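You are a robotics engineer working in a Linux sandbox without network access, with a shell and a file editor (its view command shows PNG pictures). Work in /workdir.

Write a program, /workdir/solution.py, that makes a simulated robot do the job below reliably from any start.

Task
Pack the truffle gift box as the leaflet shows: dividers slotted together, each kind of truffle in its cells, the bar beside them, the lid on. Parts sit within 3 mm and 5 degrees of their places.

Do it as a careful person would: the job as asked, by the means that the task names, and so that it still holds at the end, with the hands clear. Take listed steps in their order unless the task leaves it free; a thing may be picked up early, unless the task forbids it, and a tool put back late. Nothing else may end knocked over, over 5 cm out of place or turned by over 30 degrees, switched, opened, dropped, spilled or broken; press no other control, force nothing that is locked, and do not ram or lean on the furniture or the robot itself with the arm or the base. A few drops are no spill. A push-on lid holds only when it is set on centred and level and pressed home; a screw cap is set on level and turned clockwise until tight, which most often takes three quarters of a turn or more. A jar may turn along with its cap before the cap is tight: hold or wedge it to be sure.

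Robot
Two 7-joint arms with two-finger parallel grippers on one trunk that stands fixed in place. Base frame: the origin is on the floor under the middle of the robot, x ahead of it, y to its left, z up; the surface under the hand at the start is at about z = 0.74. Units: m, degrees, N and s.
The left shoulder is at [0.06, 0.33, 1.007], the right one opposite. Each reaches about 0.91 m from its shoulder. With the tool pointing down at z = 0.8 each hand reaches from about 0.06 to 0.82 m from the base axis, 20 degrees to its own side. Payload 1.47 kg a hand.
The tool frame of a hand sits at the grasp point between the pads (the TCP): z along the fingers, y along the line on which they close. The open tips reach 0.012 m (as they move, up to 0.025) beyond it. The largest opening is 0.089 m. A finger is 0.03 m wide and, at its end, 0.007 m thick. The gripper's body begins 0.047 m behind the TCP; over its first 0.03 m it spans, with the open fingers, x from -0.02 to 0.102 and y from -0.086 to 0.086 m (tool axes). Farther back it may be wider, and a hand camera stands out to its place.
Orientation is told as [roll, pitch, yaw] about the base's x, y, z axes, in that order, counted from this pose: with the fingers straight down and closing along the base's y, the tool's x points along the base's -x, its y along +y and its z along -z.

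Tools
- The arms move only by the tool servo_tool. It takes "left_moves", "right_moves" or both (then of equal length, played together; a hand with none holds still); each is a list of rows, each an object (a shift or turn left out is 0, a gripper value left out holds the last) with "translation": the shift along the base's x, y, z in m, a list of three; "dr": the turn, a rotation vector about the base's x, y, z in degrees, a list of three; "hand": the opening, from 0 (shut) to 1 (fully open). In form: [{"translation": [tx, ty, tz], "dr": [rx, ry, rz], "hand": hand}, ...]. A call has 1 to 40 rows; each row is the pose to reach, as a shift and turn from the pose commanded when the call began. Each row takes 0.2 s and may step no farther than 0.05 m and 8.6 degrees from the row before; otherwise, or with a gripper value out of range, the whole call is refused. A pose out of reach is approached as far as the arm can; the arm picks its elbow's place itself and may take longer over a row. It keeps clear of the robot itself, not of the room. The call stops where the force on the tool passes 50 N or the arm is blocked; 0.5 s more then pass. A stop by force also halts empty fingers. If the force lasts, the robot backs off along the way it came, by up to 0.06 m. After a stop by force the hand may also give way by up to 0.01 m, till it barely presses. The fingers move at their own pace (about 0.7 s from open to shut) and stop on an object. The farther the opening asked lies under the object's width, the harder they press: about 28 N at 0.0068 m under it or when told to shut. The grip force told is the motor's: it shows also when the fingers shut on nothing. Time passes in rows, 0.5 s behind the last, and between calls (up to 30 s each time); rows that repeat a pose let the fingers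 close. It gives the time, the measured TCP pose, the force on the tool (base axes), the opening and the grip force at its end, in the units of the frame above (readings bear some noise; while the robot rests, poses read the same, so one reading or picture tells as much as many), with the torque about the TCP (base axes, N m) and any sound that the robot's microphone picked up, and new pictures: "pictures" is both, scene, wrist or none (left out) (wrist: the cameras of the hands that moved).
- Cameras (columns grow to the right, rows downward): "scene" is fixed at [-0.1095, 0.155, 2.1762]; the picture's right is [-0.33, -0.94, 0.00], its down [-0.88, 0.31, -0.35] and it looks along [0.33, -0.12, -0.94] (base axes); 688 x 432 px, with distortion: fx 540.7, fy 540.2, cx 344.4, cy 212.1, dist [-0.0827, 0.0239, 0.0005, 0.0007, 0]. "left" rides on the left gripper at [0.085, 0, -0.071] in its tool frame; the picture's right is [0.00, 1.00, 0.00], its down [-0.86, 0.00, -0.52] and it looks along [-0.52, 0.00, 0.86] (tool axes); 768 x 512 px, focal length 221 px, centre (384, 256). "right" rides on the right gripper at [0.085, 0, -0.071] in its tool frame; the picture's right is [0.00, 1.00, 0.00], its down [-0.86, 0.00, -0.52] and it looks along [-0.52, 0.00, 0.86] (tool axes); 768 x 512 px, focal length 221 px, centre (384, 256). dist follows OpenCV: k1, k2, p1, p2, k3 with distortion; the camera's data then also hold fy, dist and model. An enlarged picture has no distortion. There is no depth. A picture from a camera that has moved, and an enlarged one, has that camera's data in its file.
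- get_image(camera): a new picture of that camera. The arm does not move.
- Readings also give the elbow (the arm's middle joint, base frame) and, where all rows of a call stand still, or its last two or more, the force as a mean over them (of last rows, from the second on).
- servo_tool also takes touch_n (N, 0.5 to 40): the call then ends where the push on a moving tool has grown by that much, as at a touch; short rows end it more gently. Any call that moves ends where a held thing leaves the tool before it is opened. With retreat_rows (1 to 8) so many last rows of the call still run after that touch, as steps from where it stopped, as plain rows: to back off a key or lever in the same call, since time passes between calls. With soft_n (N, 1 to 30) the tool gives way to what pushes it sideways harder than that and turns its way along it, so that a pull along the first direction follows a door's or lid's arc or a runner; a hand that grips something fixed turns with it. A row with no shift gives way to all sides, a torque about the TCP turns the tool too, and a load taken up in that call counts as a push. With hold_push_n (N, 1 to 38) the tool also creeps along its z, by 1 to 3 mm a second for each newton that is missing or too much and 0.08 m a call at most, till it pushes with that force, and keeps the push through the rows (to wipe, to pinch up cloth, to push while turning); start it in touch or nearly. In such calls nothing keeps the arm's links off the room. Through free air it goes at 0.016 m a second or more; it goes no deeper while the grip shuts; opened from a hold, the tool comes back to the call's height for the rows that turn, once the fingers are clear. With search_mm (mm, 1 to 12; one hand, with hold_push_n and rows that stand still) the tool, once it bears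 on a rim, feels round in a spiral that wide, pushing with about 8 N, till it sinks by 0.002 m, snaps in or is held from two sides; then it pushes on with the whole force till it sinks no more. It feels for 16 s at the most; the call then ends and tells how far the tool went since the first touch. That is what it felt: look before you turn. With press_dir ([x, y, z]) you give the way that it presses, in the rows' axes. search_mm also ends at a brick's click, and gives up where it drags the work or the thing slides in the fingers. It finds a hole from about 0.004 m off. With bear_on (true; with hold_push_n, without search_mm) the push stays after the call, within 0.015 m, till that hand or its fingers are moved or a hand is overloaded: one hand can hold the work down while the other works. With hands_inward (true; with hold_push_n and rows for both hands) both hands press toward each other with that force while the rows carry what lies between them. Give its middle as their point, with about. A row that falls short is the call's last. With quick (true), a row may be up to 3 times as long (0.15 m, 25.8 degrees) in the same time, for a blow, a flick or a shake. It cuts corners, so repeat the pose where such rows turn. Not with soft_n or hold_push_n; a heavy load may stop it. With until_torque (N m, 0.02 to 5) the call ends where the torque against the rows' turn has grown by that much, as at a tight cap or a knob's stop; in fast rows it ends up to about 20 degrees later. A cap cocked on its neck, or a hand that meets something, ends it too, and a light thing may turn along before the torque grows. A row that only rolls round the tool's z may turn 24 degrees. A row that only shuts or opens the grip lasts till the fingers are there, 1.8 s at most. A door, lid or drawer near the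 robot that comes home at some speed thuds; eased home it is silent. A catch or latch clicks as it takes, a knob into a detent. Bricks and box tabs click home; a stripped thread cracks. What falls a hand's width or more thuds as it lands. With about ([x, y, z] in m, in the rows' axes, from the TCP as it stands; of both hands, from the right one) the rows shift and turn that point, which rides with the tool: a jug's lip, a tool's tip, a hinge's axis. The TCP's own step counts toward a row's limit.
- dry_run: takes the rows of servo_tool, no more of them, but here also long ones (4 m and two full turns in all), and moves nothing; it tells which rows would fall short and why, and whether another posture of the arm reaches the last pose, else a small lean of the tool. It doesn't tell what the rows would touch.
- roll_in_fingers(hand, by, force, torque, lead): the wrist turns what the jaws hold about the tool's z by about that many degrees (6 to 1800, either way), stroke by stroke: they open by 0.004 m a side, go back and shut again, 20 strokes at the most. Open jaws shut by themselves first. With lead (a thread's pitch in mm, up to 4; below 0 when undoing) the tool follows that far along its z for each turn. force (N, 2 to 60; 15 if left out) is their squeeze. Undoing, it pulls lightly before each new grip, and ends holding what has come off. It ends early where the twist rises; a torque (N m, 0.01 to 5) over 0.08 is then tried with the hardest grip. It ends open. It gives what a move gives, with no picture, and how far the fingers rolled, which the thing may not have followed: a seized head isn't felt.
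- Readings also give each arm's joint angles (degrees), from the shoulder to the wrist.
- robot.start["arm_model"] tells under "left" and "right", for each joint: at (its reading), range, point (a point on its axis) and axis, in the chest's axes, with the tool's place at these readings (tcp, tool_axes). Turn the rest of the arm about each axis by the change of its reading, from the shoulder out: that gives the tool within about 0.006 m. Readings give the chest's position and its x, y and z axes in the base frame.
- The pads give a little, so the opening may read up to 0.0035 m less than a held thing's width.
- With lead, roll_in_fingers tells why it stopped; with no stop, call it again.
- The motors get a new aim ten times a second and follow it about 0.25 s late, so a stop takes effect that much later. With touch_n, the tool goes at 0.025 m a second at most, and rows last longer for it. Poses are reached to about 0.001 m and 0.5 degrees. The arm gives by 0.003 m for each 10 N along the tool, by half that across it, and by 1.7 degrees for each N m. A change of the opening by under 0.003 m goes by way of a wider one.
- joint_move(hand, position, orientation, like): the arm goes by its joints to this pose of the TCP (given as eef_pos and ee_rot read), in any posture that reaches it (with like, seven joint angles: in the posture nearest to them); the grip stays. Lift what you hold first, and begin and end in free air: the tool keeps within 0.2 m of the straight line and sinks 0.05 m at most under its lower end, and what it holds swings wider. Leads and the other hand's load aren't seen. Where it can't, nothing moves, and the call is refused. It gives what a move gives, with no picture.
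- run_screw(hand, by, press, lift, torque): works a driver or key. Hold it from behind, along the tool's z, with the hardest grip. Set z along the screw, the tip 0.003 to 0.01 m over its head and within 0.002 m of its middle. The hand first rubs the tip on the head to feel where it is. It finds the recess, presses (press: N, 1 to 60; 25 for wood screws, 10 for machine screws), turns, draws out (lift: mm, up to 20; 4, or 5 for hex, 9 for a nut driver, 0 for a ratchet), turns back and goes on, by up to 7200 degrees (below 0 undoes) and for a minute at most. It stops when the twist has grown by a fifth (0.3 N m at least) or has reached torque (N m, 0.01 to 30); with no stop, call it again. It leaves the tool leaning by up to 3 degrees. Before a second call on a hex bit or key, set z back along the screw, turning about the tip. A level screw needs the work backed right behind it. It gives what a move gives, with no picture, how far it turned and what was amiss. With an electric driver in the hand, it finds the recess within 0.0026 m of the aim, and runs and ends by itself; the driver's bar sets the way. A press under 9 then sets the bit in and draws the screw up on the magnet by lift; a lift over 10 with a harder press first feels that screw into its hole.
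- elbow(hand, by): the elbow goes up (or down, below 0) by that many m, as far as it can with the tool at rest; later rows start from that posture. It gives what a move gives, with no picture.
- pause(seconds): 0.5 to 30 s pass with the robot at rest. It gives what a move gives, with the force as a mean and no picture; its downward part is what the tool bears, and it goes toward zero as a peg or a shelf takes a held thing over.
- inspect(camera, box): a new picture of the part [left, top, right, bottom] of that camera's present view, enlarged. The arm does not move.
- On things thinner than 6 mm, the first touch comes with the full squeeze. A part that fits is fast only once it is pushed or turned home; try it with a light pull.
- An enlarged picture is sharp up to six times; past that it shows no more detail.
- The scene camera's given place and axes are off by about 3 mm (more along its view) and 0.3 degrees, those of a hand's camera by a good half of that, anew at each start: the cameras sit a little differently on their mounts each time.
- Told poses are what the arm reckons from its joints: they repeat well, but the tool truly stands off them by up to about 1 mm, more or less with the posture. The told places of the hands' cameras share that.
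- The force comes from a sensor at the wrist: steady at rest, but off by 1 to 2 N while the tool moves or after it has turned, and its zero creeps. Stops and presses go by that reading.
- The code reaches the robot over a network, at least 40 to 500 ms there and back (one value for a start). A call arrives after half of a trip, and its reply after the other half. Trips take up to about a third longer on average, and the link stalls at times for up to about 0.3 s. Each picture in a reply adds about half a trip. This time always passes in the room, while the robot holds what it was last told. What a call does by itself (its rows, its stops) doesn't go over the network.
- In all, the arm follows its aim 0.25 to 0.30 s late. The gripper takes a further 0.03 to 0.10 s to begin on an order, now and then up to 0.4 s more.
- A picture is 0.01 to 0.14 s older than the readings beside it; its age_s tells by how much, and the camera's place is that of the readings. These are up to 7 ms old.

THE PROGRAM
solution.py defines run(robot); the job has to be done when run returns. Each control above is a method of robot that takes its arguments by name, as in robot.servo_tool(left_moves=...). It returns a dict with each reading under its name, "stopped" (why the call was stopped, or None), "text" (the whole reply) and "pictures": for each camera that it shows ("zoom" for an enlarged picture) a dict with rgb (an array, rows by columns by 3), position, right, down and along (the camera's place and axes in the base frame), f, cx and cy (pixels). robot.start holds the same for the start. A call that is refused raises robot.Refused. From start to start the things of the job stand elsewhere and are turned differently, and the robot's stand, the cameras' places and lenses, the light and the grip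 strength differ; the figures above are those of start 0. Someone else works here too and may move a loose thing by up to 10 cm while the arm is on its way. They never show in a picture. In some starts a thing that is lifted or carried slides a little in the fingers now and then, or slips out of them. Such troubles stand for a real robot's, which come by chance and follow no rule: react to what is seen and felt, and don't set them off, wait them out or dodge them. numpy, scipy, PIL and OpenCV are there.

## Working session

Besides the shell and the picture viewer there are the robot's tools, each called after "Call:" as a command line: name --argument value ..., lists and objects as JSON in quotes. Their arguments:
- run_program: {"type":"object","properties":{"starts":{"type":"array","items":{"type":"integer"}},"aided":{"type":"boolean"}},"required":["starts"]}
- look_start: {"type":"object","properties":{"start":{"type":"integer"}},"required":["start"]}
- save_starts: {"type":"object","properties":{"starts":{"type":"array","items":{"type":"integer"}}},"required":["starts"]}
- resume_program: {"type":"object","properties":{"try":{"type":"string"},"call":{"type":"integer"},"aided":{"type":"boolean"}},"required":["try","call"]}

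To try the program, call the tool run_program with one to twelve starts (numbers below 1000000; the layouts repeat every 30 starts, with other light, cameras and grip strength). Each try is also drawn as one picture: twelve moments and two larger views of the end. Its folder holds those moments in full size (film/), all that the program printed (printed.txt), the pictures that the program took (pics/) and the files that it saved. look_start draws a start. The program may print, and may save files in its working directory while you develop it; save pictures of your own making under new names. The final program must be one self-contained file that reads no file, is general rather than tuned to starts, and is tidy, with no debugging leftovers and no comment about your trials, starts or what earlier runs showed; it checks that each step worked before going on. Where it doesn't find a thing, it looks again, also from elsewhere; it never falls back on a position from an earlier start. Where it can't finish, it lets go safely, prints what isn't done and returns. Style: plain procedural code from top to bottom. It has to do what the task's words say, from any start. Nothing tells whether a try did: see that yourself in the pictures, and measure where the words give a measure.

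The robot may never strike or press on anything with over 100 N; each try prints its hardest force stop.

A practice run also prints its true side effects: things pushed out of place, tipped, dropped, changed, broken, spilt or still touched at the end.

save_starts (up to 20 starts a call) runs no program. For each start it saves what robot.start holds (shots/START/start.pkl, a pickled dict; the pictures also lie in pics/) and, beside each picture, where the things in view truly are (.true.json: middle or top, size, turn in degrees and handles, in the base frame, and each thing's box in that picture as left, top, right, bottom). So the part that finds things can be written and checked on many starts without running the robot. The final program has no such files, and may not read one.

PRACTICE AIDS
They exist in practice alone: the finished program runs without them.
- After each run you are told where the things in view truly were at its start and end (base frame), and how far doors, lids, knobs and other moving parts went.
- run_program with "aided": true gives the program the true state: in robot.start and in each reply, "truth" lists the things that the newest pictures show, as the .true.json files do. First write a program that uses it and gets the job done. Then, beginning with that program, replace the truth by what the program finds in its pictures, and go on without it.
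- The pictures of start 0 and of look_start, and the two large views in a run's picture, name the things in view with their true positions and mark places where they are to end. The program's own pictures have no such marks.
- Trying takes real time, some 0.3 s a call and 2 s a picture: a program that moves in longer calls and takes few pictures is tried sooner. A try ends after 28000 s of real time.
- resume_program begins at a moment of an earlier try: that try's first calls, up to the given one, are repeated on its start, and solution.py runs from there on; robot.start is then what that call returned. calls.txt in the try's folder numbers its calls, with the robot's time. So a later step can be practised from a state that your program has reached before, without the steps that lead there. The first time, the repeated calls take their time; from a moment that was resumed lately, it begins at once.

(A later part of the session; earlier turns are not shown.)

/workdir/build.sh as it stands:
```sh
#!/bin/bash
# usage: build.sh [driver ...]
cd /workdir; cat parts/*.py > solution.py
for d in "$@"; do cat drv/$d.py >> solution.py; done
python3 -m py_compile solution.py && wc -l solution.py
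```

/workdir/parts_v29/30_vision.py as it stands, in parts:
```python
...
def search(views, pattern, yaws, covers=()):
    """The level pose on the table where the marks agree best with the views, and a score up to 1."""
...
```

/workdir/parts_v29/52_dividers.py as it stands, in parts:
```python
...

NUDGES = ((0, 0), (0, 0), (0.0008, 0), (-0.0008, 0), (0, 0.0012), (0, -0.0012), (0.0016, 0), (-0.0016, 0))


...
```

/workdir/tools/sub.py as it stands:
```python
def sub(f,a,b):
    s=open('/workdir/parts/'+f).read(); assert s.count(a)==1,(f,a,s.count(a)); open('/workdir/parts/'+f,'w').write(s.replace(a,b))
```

```bash
cd /workdir && python3 - <<'E'
exec(open('tools/sub.py').read())
sub('52_dividers.py', '''NUDGES = ((0, 0), (0, 0), (0.0008, 0), (-0.0008, 0), (0, 0.0012), (0, -0.0012), (0.0016, 0), (-0.0016, 0))
''', '''# Where a divider is tried in turn, along and across its seat.
NUDGES = 0.001 * np.array([(0, 0), (0, 0), (0.8, 0), (-0.8, 0), (0, 1.2), (0, -1.2), (1.6, 0), (-1.6, 0),
                           (0.8, 1.2), (-0.8, -1.2), (0.8, -1.2), (-0.8, 1.2), (0, 2.4), (0, -2.4)])
''')
E
./build.sh dev resid e17
```

```text
2135 solution.py
```

Call:
run_program --starts '[86,105,117,83]' --aided true

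```text
start 86: the program ran to its end; ended at 269 s after 176 calls; force stops 0; side effects: none; picture: runs/048_start86/film.png
truly, at the start (base frame, m): gift box middle [0.476, 0.082, 0.753], turned -86.0 degrees; short card divider middle [0.567, 0.448, 0.755], turned -107.0 degrees; short card divider middle [0.599, 0.438, 0.755], turned -107.0 degrees; short card divider middle [0.63, 0.428, 0.755], turned -107.0 degrees; short card divider middle [0.662, 0.419, 0.755], turned -107.0 degrees; long card divider middle [0.693, 0.408, 0.755], turned -107.0 degrees; long card divider middle [0.725, 0.398, 0.755], turned -107.0 degrees; cocoa truffle middle [0.41, -0.127, 0.762], turned -93.0 degrees; cocoa truffle middle [0.469, -0.122, 0.762], turned 57.0 degrees; cocoa truffle middle [0.536, -0.114, 0.762], turned 10.0 degrees; coconut truffle middle [0.328, -0.175, 0.756], turned -83.0 degrees; coconut truffle middle [0.466, -0.209, 0.762], turned 89.0 degrees; coconut truffle middle [0.535, -0.197, 0.762], turned -93.0 degrees; pistachio truffle middle [0.324, -0.232, 0.756], turned -135.0 degrees; pistachio truffle middle [0.457, -0.264, 0.762], turned 164.0 degrees; pistachio truffle middle [0.548, -0.257, 0.762], turned -89.0 degrees
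truly, at the end (base frame, m): gift box middle [0.477, 0.082, 0.753], turned -86.0 degrees; short card divider middle [0.473, 0.149, 0.755], turned -176.0 degrees; short card divider middle [0.476, 0.1, 0.755], turned -176.0 degrees; short card divider middle [0.48, 0.051, 0.755], turned -176.0 degrees; short card divider middle [0.484, 0.003, 0.755], turned -176.0 degrees; long card divider middle [0.501, 0.097, 0.755], turned -86.0 degrees; long card divider middle [0.453, 0.093, 0.755], turned -86.0 degrees; cocoa truffle middle [0.41, -0.127, 0.762], turned -93.0 degrees; cocoa truffle middle [0.469, -0.122, 0.762], turned 57.0 degrees; cocoa truffle middle [0.536, -0.114, 0.762], turned 10.0 degrees; coconut truffle middle [0.328, -0.175, 0.756], turned -83.0 degrees; coconut truffle middle [0.466, -0.209, 0.762], turned 89.0 degrees; coconut truffle middle [0.535, -0.197, 0.762], turned -93.0 degrees; pistachio truffle middle [0.324, -0.232, 0.756], turned -135.0 degrees; pistachio truffle middle [0.457, -0.264, 0.762], turned 164.0 degrees; pistachio truffle middle [0.548, -0.257, 0.762], turned -89.0 degrees
dividers in

start 105: the program ran to its end; ended at 363 s after 232 calls; force stops 0; side effects: none; picture: runs/048_start105/film.png
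truly, at the start (base frame, m): gift box middle [0.424, 0.073, 0.753], turned -90.0 degrees; short card divider middle [0.512, 0.435, 0.755], turned -102.0 degrees; short card divider middle [0.544, 0.428, 0.755], turned -102.0 degrees; short card divider middle [0.576, 0.421, 0.755], turned -102.0 degrees; short card divider middle [0.608, 0.414, 0.755], turned -102.0 degrees; long card divider middle [0.64, 0.406, 0.755], turned -102.0 degrees; long card divider middle [0.673, 0.399, 0.755], turned -102.0 degrees; cocoa truffle middle [0.341, -0.139, 0.762], turned -90.0 degrees; cocoa truffle middle [0.384, -0.089, 0.759], turned 87.0 degrees; cocoa truffle middle [0.514, -0.09, 0.759], turned 71.0 degrees; coconut truffle middle [0.341, -0.203, 0.762], turned -90.0 degrees; coconut truffle middle [0.405, -0.203, 0.762], turned -90.0 degrees; coconut truffle middle [0.436, -0.157, 0.762], turned 0.0 degrees; pistachio truffle middle [0.341, -0.267, 0.762], turned -90.0 degrees; pistachio truffle middle [0.405, -0.267, 0.762], turned -90.0 degrees; pistachio truffle middle [0.524, -0.253, 0.756], turned 30.0 degrees
truly, at the end (base frame, m): gift box middle [0.429, 0.073, 0.753], turned -90.0 degrees; short card divider middle [0.429, 0.14, 0.755], turned 180.0 degrees; short card divider middle [0.429, 0.091, 0.755], turned 180.0 degrees; short card divider middle [0.429, 0.042, 0.755], turned 180.0 degrees; short card divider middle [0.429, -0.007, 0.755], turned 180.0 degrees; long card divider middle [0.454, 0.085, 0.755], turned -90.0 degrees; long card divider middle [0.405, 0.085, 0.755], turned -90.0 degrees; cocoa truffle middle [0.341, -0.139, 0.762], turned -90.0 degrees; cocoa truffle middle [0.384, -0.089, 0.759], turned 87.0 degrees; cocoa truffle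 middle [0.514, -0.09, 0.759], turned 71.0 degrees; coconut truffle middle [0.341, -0.203, 0.762], turned -90.0 degrees; coconut truffle middle [0.405, -0.203, 0.762], turned -90.0 degrees; coconut truffle middle [0.436, -0.157, 0.762], turned 0.0 degrees; pistachio truffle middle [0.341, -0.267, 0.762], turned -90.0 degrees; pistachio truffle middle [0.405, -0.267, 0.762], turned -90.0 degrees; pistachio truffle middle [0.524, -0.253, 0.756], turned 30.0 degrees
The divider slipped out of the fingers.
dividers in

start 117: the program ran to its end; ended at 327 s after 198 calls; force stops 0; side effects: none; picture: runs/048_start117/film.png
truly, at the start (base frame, m): gift box middle [0.487, 0.124, 0.753], turned -83.0 degrees; short card divider middle [0.637, 0.51, 0.755], turned -105.0 degrees; short card divider middle [0.669, 0.501, 0.755], turned -105.0 degrees; short card divider middle [0.701, 0.493, 0.755], turned -105.0 degrees; short card divider middle [0.733, 0.485, 0.755], turned -105.0 degrees; long card divider middle [0.764, 0.476, 0.755], turned -105.0 degrees; long card divider middle [0.796, 0.467, 0.755], turned -105.0 degrees; cocoa truffle middle [0.443, -0.082, 0.762], turned -138.0 degrees; cocoa truffle middle [0.519, -0.091, 0.762], turned -90.0 degrees; cocoa truffle middle [0.591, -0.055, 0.762], turned 129.0 degrees; coconut truffle middle [0.456, -0.156, 0.762], turned -90.0 degrees; coconut truffle middle [0.52, -0.155, 0.762], turned -90.0 degrees; coconut truffle middle [0.581, -0.115, 0.762], turned -85.0 degrees; pistachio truffle middle [0.383, -0.226, 0.756], turned 95.0 degrees; pistachio truffle middle [0.532, -0.227, 0.762], turned 26.0 degrees; pistachio truffle middle [0.584, -0.219, 0.762], turned -90.0 degrees
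truly, at the end (base frame, m): gift box middle [0.491, 0.121, 0.753], turned -83.0 degrees; short card divider middle [0.483, 0.187, 0.755], turned -173.0 degrees; short card divider middle [0.489, 0.139, 0.755], turned -173.0 degrees; short card divider middle [0.495, 0.09, 0.755], turned -173.0 degrees; short card divider middle [0.502, 0.042, 0.755], turned -173.0 degrees; long card divider middle [0.514, 0.136, 0.755], turned -83.0 degrees; long card divider middle [0.466, 0.131, 0.755], turned -83.0 degrees; cocoa truffle middle [0.443, -0.082, 0.762], turned -138.0 degrees; cocoa truffle middle [0.519, -0.091, 0.762], turned -90.0 degrees; cocoa truffle middle [0.591, -0.055, 0.762], turned 129.0 degrees; coconut truffle middle [0.456, -0.156, 0.762], turned -90.0 degrees; coconut truffle middle [0.52, -0.155, 0.762], turned -90.0 degrees; coconut truffle middle [0.581, -0.115, 0.762], turned -85.0 degrees; pistachio truffle middle [0.383, -0.226, 0.756], turned 95.0 degrees; pistachio truffle middle [0.532, -0.227, 0.762], turned 26.0 degrees; pistachio truffle middle [0.584, -0.219, 0.762], turned -90.0 degrees
dividers in

start 83: the program ran to its end; ended at 400 s after 254 calls; force stops 0; side effects: none; picture: runs/048_start83/film.png
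truly, at the start (base frame, m): gift box middle [0.398, 0.123, 0.753], turned -87.0 degrees; short card divider middle [0.495, 0.47, 0.755], turned -88.0 degrees; short card divider middle [0.528, 0.472, 0.755], turned -88.0 degrees; short card divider middle [0.561, 0.473, 0.755], turned -88.0 degrees; short card divider middle [0.594, 0.474, 0.755], turned -88.0 degrees; long card divider middle [0.627, 0.475, 0.755], turned -88.0 degrees; long card divider middle [0.66, 0.477, 0.755], turned -88.0 degrees; cocoa truffle middle [0.35, -0.078, 0.762], turned -91.0 degrees; cocoa truffle middle [0.414, -0.063, 0.762], turned 113.0 degrees; cocoa truffle middle [0.496, -0.068, 0.762], turned 65.0 degrees; coconut truffle middle [0.278, -0.078, 0.756], turned 106.0 degrees; coconut truffle middle [0.412, -0.143, 0.762], turned -91.0 degrees; coconut truffle middle [0.535, -0.164, 0.756], turned 123.0 degrees; pistachio truffle middle [0.355, -0.244, 0.762], turned -90.0 degrees; pistachio truffle middle [0.411, -0.207, 0.762], turned -91.0 degrees; pistachio truffle middle [0.49, -0.237, 0.762], turned -18.0 degrees
truly, at the end (base frame, m): gift box middle [0.399, 0.122, 0.753], turned -87.0 degrees; short card divider middle [0.396, 0.189, 0.755], turned -177.0 degrees; short card divider middle [0.399, 0.14, 0.755], turned -177.0 degrees; short card divider middle [0.402, 0.091, 0.755], turned -177.0 degrees; short card divider middle [0.404, 0.042, 0.755], turned -177.0 degrees; long card divider middle [0.424, 0.136, 0.755], turned -87.0 degrees; long card divider middle [0.375, 0.133, 0.755], turned -87.0 degrees; cocoa truffle middle [0.35, -0.078, 0.762], turned -91.0 degrees; cocoa truffle middle [0.414, -0.063, 0.762], turned 113.0 degrees; cocoa truffle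 middle [0.496, -0.068, 0.762], turned 65.0 degrees; coconut truffle middle [0.278, -0.078, 0.756], turned 106.0 degrees; coconut truffle middle [0.412, -0.143, 0.762], turned -91.0 degrees; coconut truffle middle [0.535, -0.164, 0.756], turned 123.0 degrees; pistachio truffle middle [0.355, -0.244, 0.762], turned -90.0 degrees; pistachio truffle middle [0.411, -0.207, 0.762], turned -91.0 degrees; pistachio truffle middle [0.49, -0.237, 0.762], turned -18.0 degrees
The divider slipped out of the fingers.
The divider slipped out of the fingers.
dividers in
```

```bash
cd /workdir && cat > tools/inserts.py <<'E'
"""Per insertion: residual above the seat, then how far each lowering stayed short (mm)."""
import sys,glob,re
for d in sorted(sum((glob.glob(f'runs/{a}*') for a in sys.argv[1:]),[])):
    L=open(d+'/notes.txt').read().split('\n'); out=[]; inside=False; res=''; prev=''
    for l in L:
        if '> insert_divider' in l: inside=True; out.append('|')
        elif 'is_home' in l or 'DROPPED' in l:
            if inside and ('False' in l or 'DROP' in l): out.append('X')
            inside=False
        elif inside and ' R ' in l: prev,res=res,re.search(r'res \[(\S+) (\S+)',l).groups()
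        elif inside and 'lower ->' in l: out.append('%.0f'%(1000*float(l.split('->')[1].split()[0]))+('(%s,%s)'%prev if prev and out[-1][-1]!=')' else ''))
    print(d[5:],' '.join(out))
E
python3 tools/inserts.py 048; python3 tools/inserts.py 042 040 | sed 's/  */ /g'
```

```text
048_start105 | 1(-0.3,-0.2) 5 | 0(0.2,-0.2) 4 | 0(0.1,-0.4) 4 | 22(0.0,0.4) 0 4(0.0,0.0) | 9(-0.0,0.2) 6 | X | 0(-0.0,-0.1) 4
048_start117 | 1(0.2,-0.0) 5 | 23(0.3,-0.1) 1 5(0.0,0.0) | 1(0.1,0.2) 5 | 23(0.2,-0.0) 1 5(0.0,-0.0) | 1(0.2,-0.2) 5 | 8(0.1,-0.4) 5
048_start83 | 0(-0.0,0.2) 4 | 1(0.2,-0.0) 5 | 0(0.1,-0.1) 4 | 1(-0.1,-0.1) 5 | 1(0.1,0.3) 4 | 0(-0.1,0.2) 4
048_start86 | 1(-0.1,0.2) 5 | 1(0.1,-0.1) 4 | 0(-0.1,-0.0) 4 | 0(0.1,-0.3) 4 | 0(0.1,-0.2) 4 | 1(-0.4,0.3) 5
040_start60 | 1 4 | 15 5 | 0 4 | 22 15 5 | 0 4 | 8 4
040_start62 | X | 1 5 | 15 4 | 1 4 | 0 4 | 0 4 | 0 4
040_start63 | -0 4 | 0 4 | 22 1 4 | 0 4 | 0 4 | 0 4
040_start66 | 1 5 | 1 4 | 0 4 | -0 4 | 0 4 | -0 4
040_start67 | 1 4 | 0 4 | 1 4 | 0 4 | 0 4 | 0 4
040_start69 | 1 5 | X | 1 5 | X | 1 4 | 1 4 | 1 4 | 0 4
040_start71 | 0 4 | 0 4 | 0 4 | 0 4 | 7 4 | 0 4
040_start73 | 0 4 | 1 5 | 1 4 | 1 5 | 9 5 | 0 4
040_start75 | 0 4 | X | 1 5 | 22 1 4 | 0 4 | 0 4 | -0 4
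040_start76 | 2 5 | 0 4 | 14 4 | 14 5 | 9 12 9 8 6 4 | 7 4
042_start64 | 16 3 | 0 4 | 1 4 | 2 5 | 8 5 | X | 0 4
042_start78 | 1 4 | 1 4 | 22 22 0 4 | 22 22 1 4 | 0 4 | 0 4
042_start80 | 1 5 | 0 4 | 0 4 | 0 4 | 7 4 | 8 5
042_start81 | 1 5 | 22 1 5 | 1 4 | 1 5 | 1 5 | 0 4
042_start82 | 2 5 | 1 5 | 0 4 | 1 4 | 0 4 | -0 4
042_start83 | 1 5 | 23 22 1 5 | 21 0 4 | 22 23 0 4 | 0 4 | 0 4
042_start85 | 0 4 | 1 5 | 0 4 | -0 3 | 1 4 | 0 4
042_start86 | 1 5 | 15 5 | 22 23 22 22 22 22 0 4 | 22 22 0 4 | 7 4 | 1 5
042_start88 | 0 3 | 1 5 | -0 4 | 1 5 | 8 5 | 3 5
042_start89 | 1 4 | 1 5 | 1 5 | 14 4 | 1 5 | 1 4
```

```bash
cd /workdir && cp -r parts parts_v30 && ./build.sh dev && df -h . | tail -1
```

```text
2122 solution.py
/dev/vda        252G   15G   67G  18% /
```

Call:
run_program --starts '[121,124,127,130,133,136,139,142,145,148]'

```text
start 121: the program ran to its end; ended at 1208 s after 751 calls; force stops 0; side effects: none; picture: runs/049_start121/film.png
truly, at the start (base frame, m): gift box middle [0.511, 0.088, 0.753], turned -104.0 degrees; short card divider middle [0.621, 0.432, 0.755], turned -98.0 degrees; short card divider middle [0.653, 0.427, 0.755], turned -98.0 degrees; short card divider middle [0.686, 0.422, 0.755], turned -98.0 degrees; short card divider middle [0.719, 0.418, 0.755], turned -98.0 degrees; long card divider middle [0.751, 0.412, 0.755], turned -98.0 degrees; long card divider middle [0.784, 0.408, 0.755], turned -98.0 degrees; cocoa truffle middle [0.439, -0.106, 0.762], turned 143.0 degrees; cocoa truffle middle [0.505, -0.108, 0.762], turned 171.0 degrees; cocoa truffle middle [0.597, -0.111, 0.762], turned -72.0 degrees; coconut truffle middle [0.457, -0.212, 0.762], turned 78.0 degrees; coconut truffle middle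 [0.51, -0.2, 0.762], turned -89.0 degrees; coconut truffle middle [0.604, -0.217, 0.762], turned -8.0 degrees; pistachio truffle middle [0.437, -0.296, 0.762], turned 30.0 degrees; pistachio truffle middle [0.498, -0.267, 0.762], turned -148.0 degrees; pistachio truffle middle [0.61, -0.277, 0.762], turned -38.0 degrees
truly, at the end (base frame, m): gift box middle [0.512, 0.089, 0.753], turned -104.0 degrees; short card divider middle [0.529, 0.153, 0.755], turned 166.0 degrees; short card divider middle [0.517, 0.106, 0.755], turned 166.0 degrees; short card divider middle [0.506, 0.058, 0.755], turned 166.0 degrees; short card divider middle [0.494, 0.011, 0.755], turned 166.0 degrees; long card divider middle [0.54, 0.095, 0.755], turned -104.0 degrees; long card divider middle [0.492, 0.106, 0.755], turned -104.0 degrees; cocoa truffle middle [0.523, 0.129, 0.761], turned 155.0 degrees; cocoa truffle middle [0.583, 0.165, 0.761], turned -179.0 degrees; cocoa truffle middle [0.463, 0.094, 0.761], turned -59.0 degrees; coconut truffle middle [0.57, 0.117, 0.761], turned 91.0 degrees; coconut truffle middle [0.511, 0.082, 0.761], turned -74.0 degrees; coconut truffle middle [0.451, 0.046, 0.761], turned 35.0 degrees; pistachio truffle middle [0.499, 0.034, 0.761], turned 43.0 degrees; pistachio truffle middle [0.559, 0.07, 0.761], turned -133.0 degrees; pistachio truffle middle [0.487, 0.189, 0.761], turned 51.0 degrees
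The divider slipped out of the fingers.
The divider slipped out of the fingers.
The box is packed and closed.

start 124: the program ran to its end; ended at 552 s after 347 calls; force stops 0; side effects: none; picture: runs/049_start124/film.png
truly, at the start (base frame, m): gift box middle [0.431, 0.003, 0.753], turned -86.0 degrees; short card divider middle [0.544, 0.358, 0.755], turned -81.0 degrees; short card divider middle [0.577, 0.363, 0.755], turned -81.0 degrees; short card divider middle [0.61, 0.368, 0.755], turned -81.0 degrees; short card divider middle [0.642, 0.373, 0.755], turned -81.0 degrees; long card divider middle [0.675, 0.377, 0.755], turned -81.0 degrees; long card divider middle [0.708, 0.382, 0.755], turned -81.0 degrees; cocoa truffle middle [0.336, -0.194, 0.762], turned -125.0 degrees; cocoa truffle middle [0.434, -0.168, 0.762], turned 90.0 degrees; cocoa truffle middle [0.484, -0.183, 0.762], turned -92.0 degrees; coconut truffle middle [0.282, -0.278, 0.756], turned 129.0 degrees; coconut truffle middle [0.418, -0.245, 0.762], turned -92.0 degrees; coconut truffle middle [0.48, -0.235, 0.762], turned 36.0 degrees; pistachio truffle middle [0.295, -0.341, 0.756], turned -80.0 degrees; pistachio truffle middle [0.416, -0.309, 0.762], turned -92.0 degrees; pistachio truffle middle [0.484, -0.351, 0.762], turned -136.0 degrees
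truly, at the end (base frame, m): gift box middle [0.431, 0.002, 0.753], turned -86.0 degrees; short card divider middle [0.427, 0.068, 0.755], turned -176.0 degrees; short card divider middle [0.43, 0.019, 0.755], turned -176.0 degrees; short card divider middle [0.601, 0.366, 0.755], turned -82.0 degrees; short card divider middle [0.656, 0.374, 0.755], turned -82.0 degrees; long card divider middle [0.689, 0.379, 0.755], turned -82.0 degrees; long card divider middle [0.722, 0.384, 0.755], turned -82.0 degrees; cocoa truffle middle [0.336, -0.194, 0.762], turned -125.0 degrees; cocoa truffle middle [0.434, -0.168, 0.762], turned 90.0 degrees; cocoa truffle middle [0.484, -0.183, 0.762], turned -92.0 degrees; coconut truffle middle [0.282, -0.278, 0.756], turned 129.0 degrees; coconut truffle middle [0.418, -0.245, 0.762], turned -92.0 degrees; coconut truffle middle [0.48, -0.235, 0.762], turned 36.0 degrees; pistachio truffle middle [0.295, -0.341, 0.756], turned -80.0 degrees; pistachio truffle middle [0.416, -0.309, 0.762], turned -92.0 degrees; pistachio truffle middle [0.484, -0.351, 0.762], turned -136.0 degrees
The divider slipped out of the fingers.
Stopped: the divider cannot be brought to its place. Not done: the short dividers, the long dividers, the truffles, the bar, the lid

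start 127: the program ran to its end; ended at 954 s after 645 calls; force stops 0; side effects: none; picture: runs/049_start127/film.png
truly, at the start (base frame, m): gift box middle [0.525, 0.092, 0.753], turned -95.0 degrees; short card divider middle [0.681, 0.399, 0.755], turned -94.0 degrees; short card divider middle [0.714, 0.397, 0.755], turned -94.0 degrees; short card divider middle [0.747, 0.395, 0.755], turned -94.0 degrees; short card divider middle [0.779, 0.392, 0.755], turned -94.0 degrees; long card divider middle [0.812, 0.39, 0.755], turned -94.0 degrees; long card divider middle [0.845, 0.387, 0.755], turned -94.0 degrees; cocoa truffle middle [0.424, -0.165, 0.756], turned -84.0 degrees; cocoa truffle middle [0.538, -0.125, 0.762], turned 89.0 degrees; cocoa truffle middle [0.619, -0.139, 0.762], turned -90.0 degrees; coconut truffle middle [0.506, -0.19, 0.762], turned 103.0 degrees; coconut truffle middle [0.555, -0.203, 0.762], turned -90.0 degrees; coconut truffle middle [0.653, -0.2, 0.762], turned 139.0 degrees; pistachio truffle middle [0.464, -0.275, 0.762], turned -130.0 degrees; pistachio truffle middle [0.551, -0.276, 0.762], turned -160.0 degrees; pistachio truffle middle [0.711, -0.301, 0.756], turned 96.0 degrees
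truly, at the end (base frame, m): gift box middle [0.526, 0.092, 0.753], turned -96.0 degrees; short card divider middle [0.533, 0.158, 0.755], turned 174.0 degrees; short card divider middle [0.528, 0.11, 0.755], turned 174.0 degrees; short card divider middle [0.524, 0.061, 0.755], turned 174.0 degrees; short card divider middle [0.519, 0.012, 0.755], turned 174.0 degrees; long card divider middle [0.552, 0.102, 0.755], turned -96.0 degrees; long card divider middle [0.504, 0.107, 0.755], turned -95.0 degrees; cocoa truffle middle [0.477, 0.091, 0.761], turned -50.0 degrees; cocoa truffle middle [0.53, 0.134, 0.761], turned 121.0 degrees; cocoa truffle middle [0.584, 0.179, 0.761], turned -57.0 degrees; coconut truffle middle [0.525, 0.086, 0.761], turned 129.0 degrees; coconut truffle middle [0.58, 0.129, 0.761], turned -58.0 degrees; coconut truffle middle [0.472, 0.042, 0.761], turned -162.0 degrees; pistachio truffle middle [0.521, 0.037, 0.761], turned -102.0 degrees; pistachio truffle middle [0.574, 0.082, 0.761], turned -131.0 degrees; pistachio truffle middle [0.487, 0.188, 0.761], turned 160.0 degrees
The box is packed and closed.

start 130: the program ran to its end; ended at 1208 s after 771 calls; force stops 0; side effects: none; picture: runs/049_start130/film.png
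truly, at the start (base frame, m): gift box middle [0.402, 0.019, 0.753], turned -109.0 degrees; short card divider middle [0.494, 0.372, 0.755], turned -92.0 degrees; short card divider middle [0.527, 0.371, 0.755], turned -92.0 degrees; short card divider middle [0.56, 0.37, 0.755], turned -92.0 degrees; short card divider middle [0.593, 0.369, 0.755], turned -92.0 degrees; long card divider middle [0.625, 0.367, 0.755], turned -92.0 degrees; long card divider middle [0.658, 0.365, 0.755], turned -92.0 degrees; cocoa truffle middle [0.282, -0.172, 0.756], turned -122.0 degrees; cocoa truffle middle [0.4, -0.179, 0.762], turned -142.0 degrees; cocoa truffle middle [0.472, -0.211, 0.762], turned -90.0 degrees; coconut truffle middle [0.344, -0.275, 0.762], turned -90.0 degrees; coconut truffle middle [0.408, -0.275, 0.762], turned -90.0 degrees; coconut truffle middle [0.472, -0.275, 0.762], turned -90.0 degrees; pistachio truffle middle [0.282, -0.274, 0.756], turned -177.0 degrees; pistachio truffle middle [0.422, -0.353, 0.762], turned -72.0 degrees; pistachio truffle middle [0.55, -0.348, 0.756], turned -169.0 degrees
truly, at the end (base frame, m): gift box middle [0.403, 0.018, 0.753], turned -109.0 degrees; short card divider middle [0.425, 0.081, 0.755], turned 161.0 degrees; short card divider middle [0.409, 0.035, 0.755], turned 161.0 degrees; short card divider middle [0.393, -0.012, 0.755], turned 161.0 degrees; short card divider middle [0.378, -0.058, 0.755], turned 161.0 degrees; long card divider middle [0.431, 0.022, 0.755], turned -109.0 degrees; long card divider middle [0.385, 0.037, 0.755], turned -109.0 degrees; cocoa truffle middle [0.355, 0.027, 0.761], turned -35.0 degrees; cocoa truffle middle [0.417, 0.057, 0.761], turned -142.0 degrees; cocoa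 truffle middle [0.479, 0.088, 0.761], turned -94.0 degrees; coconut truffle middle [0.401, 0.012, 0.761], turned -74.0 degrees; coconut truffle middle [0.463, 0.042, 0.761], turned -92.0 degrees; coconut truffle middle [0.339, -0.019, 0.761], turned -94.0 degrees; pistachio truffle middle [0.385, -0.035, 0.761], turned 176.0 degrees; pistachio truffle middle [0.447, -0.005, 0.761], turned 60.0 degrees; pistachio truffle middle [0.386, 0.12, 0.761], turned 50.0 degrees
The box is packed and closed.

start 133: the program ran to its end; ended at 1098 s after 638 calls; force stops 0; side effects: none; picture: runs/049_start133/film.png
truly, at the start (base frame, m): gift box middle [0.463, 0.121, 0.753], turned -95.0 degrees; short card divider middle [0.544, 0.447, 0.755], turned -85.0 degrees; short card divider middle [0.577, 0.45, 0.755], turned -85.0 degrees; short card divider middle [0.61, 0.453, 0.755], turned -85.0 degrees; short card divider middle [0.643, 0.456, 0.755], turned -85.0 degrees; long card divider middle [0.676, 0.459, 0.755], turned -85.0 degrees; long card divider middle [0.709, 0.462, 0.755], turned -85.0 degrees; cocoa truffle middle [0.369, -0.071, 0.762], turned -152.0 degrees; cocoa truffle middle [0.455, -0.089, 0.762], turned -90.0 degrees; cocoa truffle middle [0.518, -0.079, 0.762], turned 32.0 degrees; coconut truffle middle [0.391, -0.153, 0.762], turned -90.0 degrees; coconut truffle middle [0.455, -0.153, 0.762], turned -90.0 degrees; coconut truffle middle [0.511, -0.15, 0.762], turned 56.0 degrees; pistachio truffle middle [0.326, -0.292, 0.756], turned -103.0 degrees; pistachio truffle middle [0.483, -0.278, 0.762], turned 140.0 degrees; pistachio truffle middle [0.566, -0.296, 0.76], turned 19.0 degrees
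truly, at the end (base frame, m): gift box middle [0.465, 0.121, 0.753], turned -95.0 degrees; short card divider middle [0.472, 0.188, 0.755], turned 175.0 degrees; short card divider middle [0.468, 0.139, 0.755], turned 175.0 degrees; short card divider middle [0.463, 0.09, 0.755], turned 175.0 degrees; short card divider middle [0.459, 0.041, 0.755], turned 175.0 degrees; long card divider middle [0.491, 0.131, 0.755], turned -95.0 degrees; long card divider middle [0.443, 0.136, 0.755], turned -95.0 degrees; cocoa truffle middle [0.416, 0.119, 0.761], turned -122.0 degrees; cocoa truffle middle [0.523, 0.208, 0.761], turned -59.0 degrees; cocoa truffle middle [0.469, 0.164, 0.761], turned 100.0 degrees; coconut truffle middle [0.411, 0.07, 0.761], turned -59.0 degrees; coconut truffle middle [0.465, 0.114, 0.761], turned -59.0 degrees; coconut truffle middle [0.519, 0.159, 0.761], turned 99.0 degrees; pistachio truffle middle [0.425, 0.216, 0.761], turned -85.0 degrees; pistachio truffle middle [0.513, 0.11, 0.761], turned 169.0 degrees; pistachio truffle middle [0.461, 0.066, 0.761], turned 51.0 degrees
The box is packed and closed.

start 136: the program ran to its end; ended at 951 s after 645 calls; force stops 0; side effects: none; picture: runs/049_start136/film.png
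truly, at the start (base frame, m): gift box middle [0.454, 0.044, 0.753], turned -89.0 degrees; short card divider middle [0.575, 0.401, 0.755], turned -106.0 degrees; short card divider middle [0.606, 0.392, 0.755], turned -106.0 degrees; short card divider middle [0.638, 0.383, 0.755], turned -106.0 degrees; short card divider middle [0.67, 0.374, 0.755], turned -106.0 degrees; long card divider middle [0.701, 0.364, 0.755], turned -106.0 degrees; long card divider middle [0.733, 0.354, 0.755], turned -106.0 degrees; cocoa truffle middle [0.346, -0.13, 0.756], turned 46.0 degrees; cocoa truffle middle [0.44, -0.196, 0.762], turned 102.0 degrees; cocoa truffle middle [0.531, -0.232, 0.762], turned -173.0 degrees; coconut truffle middle [0.411, -0.271, 0.762], turned -89.0 degrees; coconut truffle middle [0.475, -0.27, 0.762], turned -89.0 degrees; coconut truffle middle [0.586, -0.267, 0.76], turned -9.0 degrees; pistachio truffle middle [0.411, -0.335, 0.762], turned -89.0 degrees; pistachio truffle middle [0.475, -0.334, 0.762], turned -89.0 degrees; pistachio truffle middle [0.536, -0.348, 0.762], turned 76.0 degrees
truly, at the end (base frame, m): gift box middle [0.454, 0.043, 0.753], turned -89.0 degrees; short card divider middle [0.453, 0.109, 0.755], turned -179.0 degrees; short card divider middle [0.454, 0.06, 0.755], turned -179.0 degrees; short card divider middle [0.455, 0.011, 0.755], turned -179.0 degrees; short card divider middle [0.456, -0.038, 0.755], turned -179.0 degrees; long card divider middle [0.479, 0.056, 0.755], turned -89.0 degrees; long card divider middle [0.429, 0.055, 0.755], turned -89.0 degrees; cocoa truffle middle [0.405, 0.035, 0.761], turned 61.0 degrees; cocoa truffle middle [0.454, 0.084, 0.761], turned 115.0 degrees; cocoa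 truffle middle [0.501, 0.135, 0.761], turned -160.0 degrees; coconut truffle middle [0.502, 0.087, 0.761], turned -74.0 degrees; coconut truffle middle [0.454, 0.036, 0.761], turned -74.0 degrees; coconut truffle middle [0.406, -0.014, 0.761], turned 11.0 degrees; pistachio truffle middle [0.456, -0.013, 0.761], turned -74.0 degrees; pistachio truffle middle [0.504, 0.037, 0.761], turned -74.0 degrees; pistachio truffle middle [0.403, 0.133, 0.761], turned 121.0 degrees
The box is packed and closed.

start 139: the program ran to its end; ended at 977 s after 653 calls; force stops 0; side effects: none; picture: runs/049_start139/film.png
truly, at the start (base frame, m): gift box middle [0.546, 0.081, 0.753], turned 180.0 degrees; short card divider middle [0.647, 0.498, 0.755], turned -92.0 degrees; short card divider middle [0.68, 0.497, 0.755], turned -92.0 degrees; short card divider middle [0.713, 0.495, 0.755], turned -92.0 degrees; short card divider middle [0.746, 0.494, 0.755], turned -92.0 degrees; long card divider middle [0.779, 0.492, 0.755], turned -92.0 degrees; long card divider middle [0.812, 0.49, 0.755], turned -92.0 degrees; cocoa truffle middle [0.457, -0.058, 0.762], turned -64.0 degrees; cocoa truffle middle [0.542, -0.077, 0.762], turned -89.0 degrees; cocoa truffle middle [0.629, -0.073, 0.762], turned -129.0 degrees; coconut truffle middle [0.429, -0.146, 0.756], turned 143.0 degrees; coconut truffle middle [0.544, -0.141, 0.762], turned -89.0 degrees; coconut truffle middle [0.608, -0.139, 0.762], turned -89.0 degrees; pistachio truffle middle [0.529, -0.188, 0.762], turned 5.0 degrees; pistachio truffle middle [0.551, -0.245, 0.762], turned -6.0 degrees; pistachio truffle middle [0.644, -0.203, 0.762], turned -9.0 degrees
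truly, at the end (base frame, m): gift box middle [0.547, 0.081, 0.753], turned 180.0 degrees; short card divider middle [0.614, 0.08, 0.755], turned -90.0 degrees; short card divider middle [0.565, 0.08, 0.755], turned -90.0 degrees; short card divider middle [0.516, 0.08, 0.755], turned -90.0 degrees; short card divider middle [0.467, 0.08, 0.755], turned -90.0 degrees; long card divider middle [0.56, 0.056, 0.755], turned -180.0 degrees; long card divider middle [0.56, 0.105, 0.755], turned -180.0 degrees; cocoa truffle middle [0.54, 0.129, 0.761], turned -135.0 degrees; cocoa truffle middle [0.638, 0.03, 0.761], turned -75.0 degrees; cocoa truffle middle [0.589, 0.08, 0.761], turned -112.0 degrees; coconut truffle middle [0.492, 0.13, 0.761], turned -110.0 degrees; coconut truffle middle [0.589, 0.031, 0.761], turned -165.0 degrees; coconut truffle middle [0.54, 0.079, 0.761], turned -75.0 degrees; pistachio truffle middle [0.541, 0.031, 0.761], turned 105.0 degrees; pistachio truffle middle [0.491, 0.081, 0.761], turned 22.0 degrees; pistachio truffle middle [0.638, 0.129, 0.761], turned 40.0 degrees
The box is packed and closed.

start 142: the program ran to its end; ended at 1467 s after 908 calls; force stops 0; side effects: none; picture: runs/049_start142/film.png
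truly, at the start (base frame, m): gift box middle [0.553, 0.037, 0.753], turned -99.0 degrees; short card divider middle [0.683, 0.37, 0.755], turned -88.0 degrees; short card divider middle [0.716, 0.371, 0.755], turned -88.0 degrees; short card divider middle [0.749, 0.372, 0.755], turned -88.0 degrees; short card divider middle [0.782, 0.374, 0.755], turned -88.0 degrees; long card divider middle [0.815, 0.374, 0.755], turned -88.0 degrees; long card divider middle [0.848, 0.376, 0.755], turned -88.0 degrees; cocoa truffle middle [0.474, -0.14, 0.759], turned 151.0 degrees; cocoa truffle middle [0.555, -0.189, 0.762], turned -90.0 degrees; cocoa truffle middle [0.686, -0.195, 0.756], turned -93.0 degrees; coconut truffle middle [0.491, -0.253, 0.762], turned -90.0 degrees; coconut truffle middle [0.555, -0.253, 0.762], turned -90.0 degrees; coconut truffle middle [0.619, -0.253, 0.762], turned -90.0 degrees; pistachio truffle middle [0.443, -0.309, 0.759], turned 45.0 degrees; pistachio truffle middle [0.555, -0.317, 0.762], turned -90.0 degrees; pistachio truffle middle [0.678, -0.338, 0.756], turned -76.0 degrees
truly, at the end (base frame, m): gift box middle [0.554, 0.037, 0.753], turned -99.0 degrees; short card divider middle [0.566, 0.102, 0.755], turned 171.0 degrees; short card divider middle [0.558, 0.054, 0.755], turned 171.0 degrees; short card divider middle [0.55, 0.006, 0.755], turned -9.0 degrees; short card divider middle [0.542, -0.043, 0.755], turned 171.0 degrees; long card divider middle [0.581, 0.045, 0.755], turned -99.0 degrees; long card divider middle [0.533, 0.052, 0.755], turned -99.0 degrees; cocoa truffle middle [0.562, 0.078, 0.761], turned 155.0 degrees; cocoa truffle middle [0.618, 0.119, 0.761], turned -77.0 degrees; cocoa truffle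 middle [0.505, 0.038, 0.761], turned -158.0 degrees; coconut truffle middle [0.553, 0.03, 0.761], turned -87.0 degrees; coconut truffle middle [0.498, -0.011, 0.761], turned -87.0 degrees; coconut truffle middle [0.61, 0.07, 0.761], turned -56.0 degrees; pistachio truffle middle [0.545, -0.019, 0.761], turned 36.0 degrees; pistachio truffle middle [0.602, 0.022, 0.761], turned -86.0 degrees; pistachio truffle middle [0.521, 0.134, 0.761], turned -34.0 degrees
The divider slipped out of the fingers.
The box is packed and closed.

start 145: the program ran to its end; ended at 1201 s after 646 calls; force stops 0; side effects: none; picture: runs/049_start145/film.png
truly, at the start (base frame, m): gift box middle [0.422, 0.025, 0.753], turned 104.0 degrees; short card divider middle [0.491, 0.376, 0.755], turned -99.0 degrees; short card divider middle [0.523, 0.371, 0.755], turned -99.0 degrees; short card divider middle [0.556, 0.366, 0.755], turned -99.0 degrees; short card divider middle [0.589, 0.36, 0.755], turned -99.0 degrees; long card divider middle [0.621, 0.354, 0.755], turned -99.0 degrees; long card divider middle [0.654, 0.349, 0.755], turned -99.0 degrees; cocoa truffle middle [0.275, -0.12, 0.756], turned 138.0 degrees; cocoa truffle middle [0.371, -0.18, 0.762], turned -113.0 degrees; cocoa truffle middle [0.469, -0.189, 0.762], turned -90.0 degrees; coconut truffle middle [0.283, -0.228, 0.756], turned 93.0 degrees; coconut truffle middle [0.368, -0.251, 0.762], turned -66.0 degrees; coconut truffle middle [0.517, -0.249, 0.759], turned 140.0 degrees; pistachio truffle middle [0.277, -0.313, 0.756], turned -100.0 degrees; pistachio truffle middle [0.405, -0.317, 0.762], turned -90.0 degrees; pistachio truffle middle [0.455, -0.269, 0.762], turned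 -162.0 degrees
truly, at the end (base frame, m): gift box middle [0.424, 0.023, 0.753], turned 104.0 degrees; short card divider middle [0.44, -0.042, 0.755], turned -166.0 degrees; short card divider middle [0.429, 0.005, 0.755], turned -166.0 degrees; short card divider middle [0.418, 0.053, 0.755], turned -166.0 degrees; short card divider middle [0.406, 0.1, 0.755], turned -166.0 degrees; long card divider middle [0.404, 0.004, 0.755], turned 104.0 degrees; long card divider middle [0.452, 0.016, 0.755], turned 104.0 degrees; cocoa truffle middle [0.469, 0.04, 0.761], turned -101.0 degrees; cocoa truffle middle [0.398, -0.077, 0.761], turned 5.0 degrees; cocoa truffle middle [0.435, -0.019, 0.761], turned -61.0 degrees; coconut truffle middle [0.423, 0.029, 0.761], turned 93.0 degrees; coconut truffle middle [0.387, -0.03, 0.761], turned -33.0 degrees; coconut truffle middle [0.459, 0.088, 0.761], turned 173.0 degrees; pistachio truffle middle [0.495, -0.055, 0.761], turned -148.0 degrees; pistachio truffle middle [0.375, 0.018, 0.761], turned -44.0 degrees; pistachio truffle middle [0.411, 0.077, 0.761], turned -122.0 degrees
The box is packed and closed.

start 148: the program ran to its end; ended at 1069 s after 697 calls; force stops 0; side effects: none; picture: runs/049_start148/film.png
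truly, at the start (base frame, m): gift box middle [0.452, 0.053, 0.753], turned -99.0 degrees; short card divider middle [0.578, 0.392, 0.755], turned -80.0 degrees; short card divider middle [0.61, 0.398, 0.755], turned -80.0 degrees; short card divider middle [0.643, 0.404, 0.755], turned -80.0 degrees; short card divider middle [0.675, 0.409, 0.755], turned -80.0 degrees; long card divider middle [0.708, 0.414, 0.755], turned -80.0 degrees; long card divider middle [0.74, 0.42, 0.755], turned -80.0 degrees; cocoa truffle middle [0.356, -0.121, 0.762], turned -88.0 degrees; cocoa truffle middle [0.447, -0.147, 0.762], turned -89.0 degrees; cocoa truffle middle [0.544, -0.15, 0.762], turned -143.0 degrees; coconut truffle middle [0.339, -0.219, 0.76], turned 7.0 degrees; coconut truffle middle [0.449, -0.211, 0.762], turned -89.0 degrees; coconut truffle middle [0.513, -0.21, 0.762], turned -89.0 degrees; pistachio truffle middle [0.386, -0.276, 0.762], turned -89.0 degrees; pistachio truffle middle [0.44, -0.322, 0.762], turned -75.0 degrees; pistachio truffle middle [0.524, -0.274, 0.762], turned 126.0 degrees
truly, at the end (base frame, m): gift box middle [0.453, 0.054, 0.753], turned -99.0 degrees; short card divider middle [0.463, 0.12, 0.755], turned 171.0 degrees; short card divider middle [0.456, 0.072, 0.755], turned 171.0 degrees; short card divider middle [0.448, 0.024, 0.755], turned 171.0 degrees; short card divider middle [0.44, -0.025, 0.755], turned 171.0 degrees; long card divider middle [0.479, 0.063, 0.755], turned -99.0 degrees; long card divider middle [0.43, 0.07, 0.755], turned -99.0 degrees; cocoa truffle middle [0.46, 0.096, 0.761], turned -84.0 degrees; cocoa truffle middle [0.515, 0.137, 0.761], turned 6.0 degrees; cocoa truffle middle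 [0.403, 0.056, 0.761], turned -144.0 degrees; coconut truffle middle [0.452, 0.048, 0.761], turned 6.0 degrees; coconut truffle middle [0.507, 0.089, 0.761], turned -84.0 degrees; coconut truffle middle [0.396, 0.008, 0.761], turned -56.0 degrees; pistachio truffle middle [0.501, 0.04, 0.761], turned -76.0 degrees; pistachio truffle middle [0.444, 0.0, 0.761], turned -57.0 degrees; pistachio truffle middle [0.419, 0.152, 0.761], turned 51.0 degrees
The box is packed and closed.
```

```bash
cd /workdir && ls runs | tail -15 && ls runs/049_start124 | head -40 && grep -n '!!' runs/049_start124/notes.txt | head -60
```

```text
047_start86
048_start105
048_start117
048_start83
048_start86
049_start121
049_start124
049_start127
049_start130
049_start133
049_start136
049_start139
049_start142
049_start145
049_start148
calls.txt
film
film.png
log.pkl
notes.txt
pics
printed.txt
solution.py
state_101.pkl
state_111.pkl
state_135.pkl
state_150.pkl
state_193.pkl
state_208.pkl
state_21.pkl
state_251.pkl
state_297.pkl
state_343.pkl
state_345.pkl
state_36.pkl
state_56.pkl
state_65.pkl
state_83.pkl
61: 110  177.3 !!   STOP stopped in row 8 (left hand): the held thing left the tool; 
63: 111  181.1 !! DROPPED divider (593.5 333.0 797.5 | -0.1 -0.4 -97.4)
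64: 111  181.1 !! > find_fallen left divider j [-26, 16, 32, 113, -11, 53, 94]
73: 133  218.7 !!   SHORT left (0.4 -3.6 -7.1 | 0.4 -0.1 0.0) ["left joints allow a turn about the tool's z of: [130.0, -300.0]"]
76: 135  222.3 !!   SHORT left (-0.3 3.9 7.3 | -0.3 0.1 0.0) ["left joints allow a turn about the tool's z of: [130.0, -300.0]"]
78: 135  222.3 !! > find_fallen left divider j [-20, 21, 17, 124, -13, 28, -75]
88: 150  237.9 !! > find_fallen left divider j [-53, 15, 39, 115, -12, 54, -105]
102: 193  305.3 !! > find_fallen left divider j [7, 20, -7, 104, 14, 44, 142]
112: 208  329.4 !! > find_fallen left divider j [9, 9, -26, 117, 5, 55, -109]
126: 251  389.9 !! > find_fallen left divider j [29, 24, -32, 103, 27, 47, 134]
141: 297  467.9 !! > find_fallen left divider j [9, 21, -9, 103, 15, 44, 142]
```

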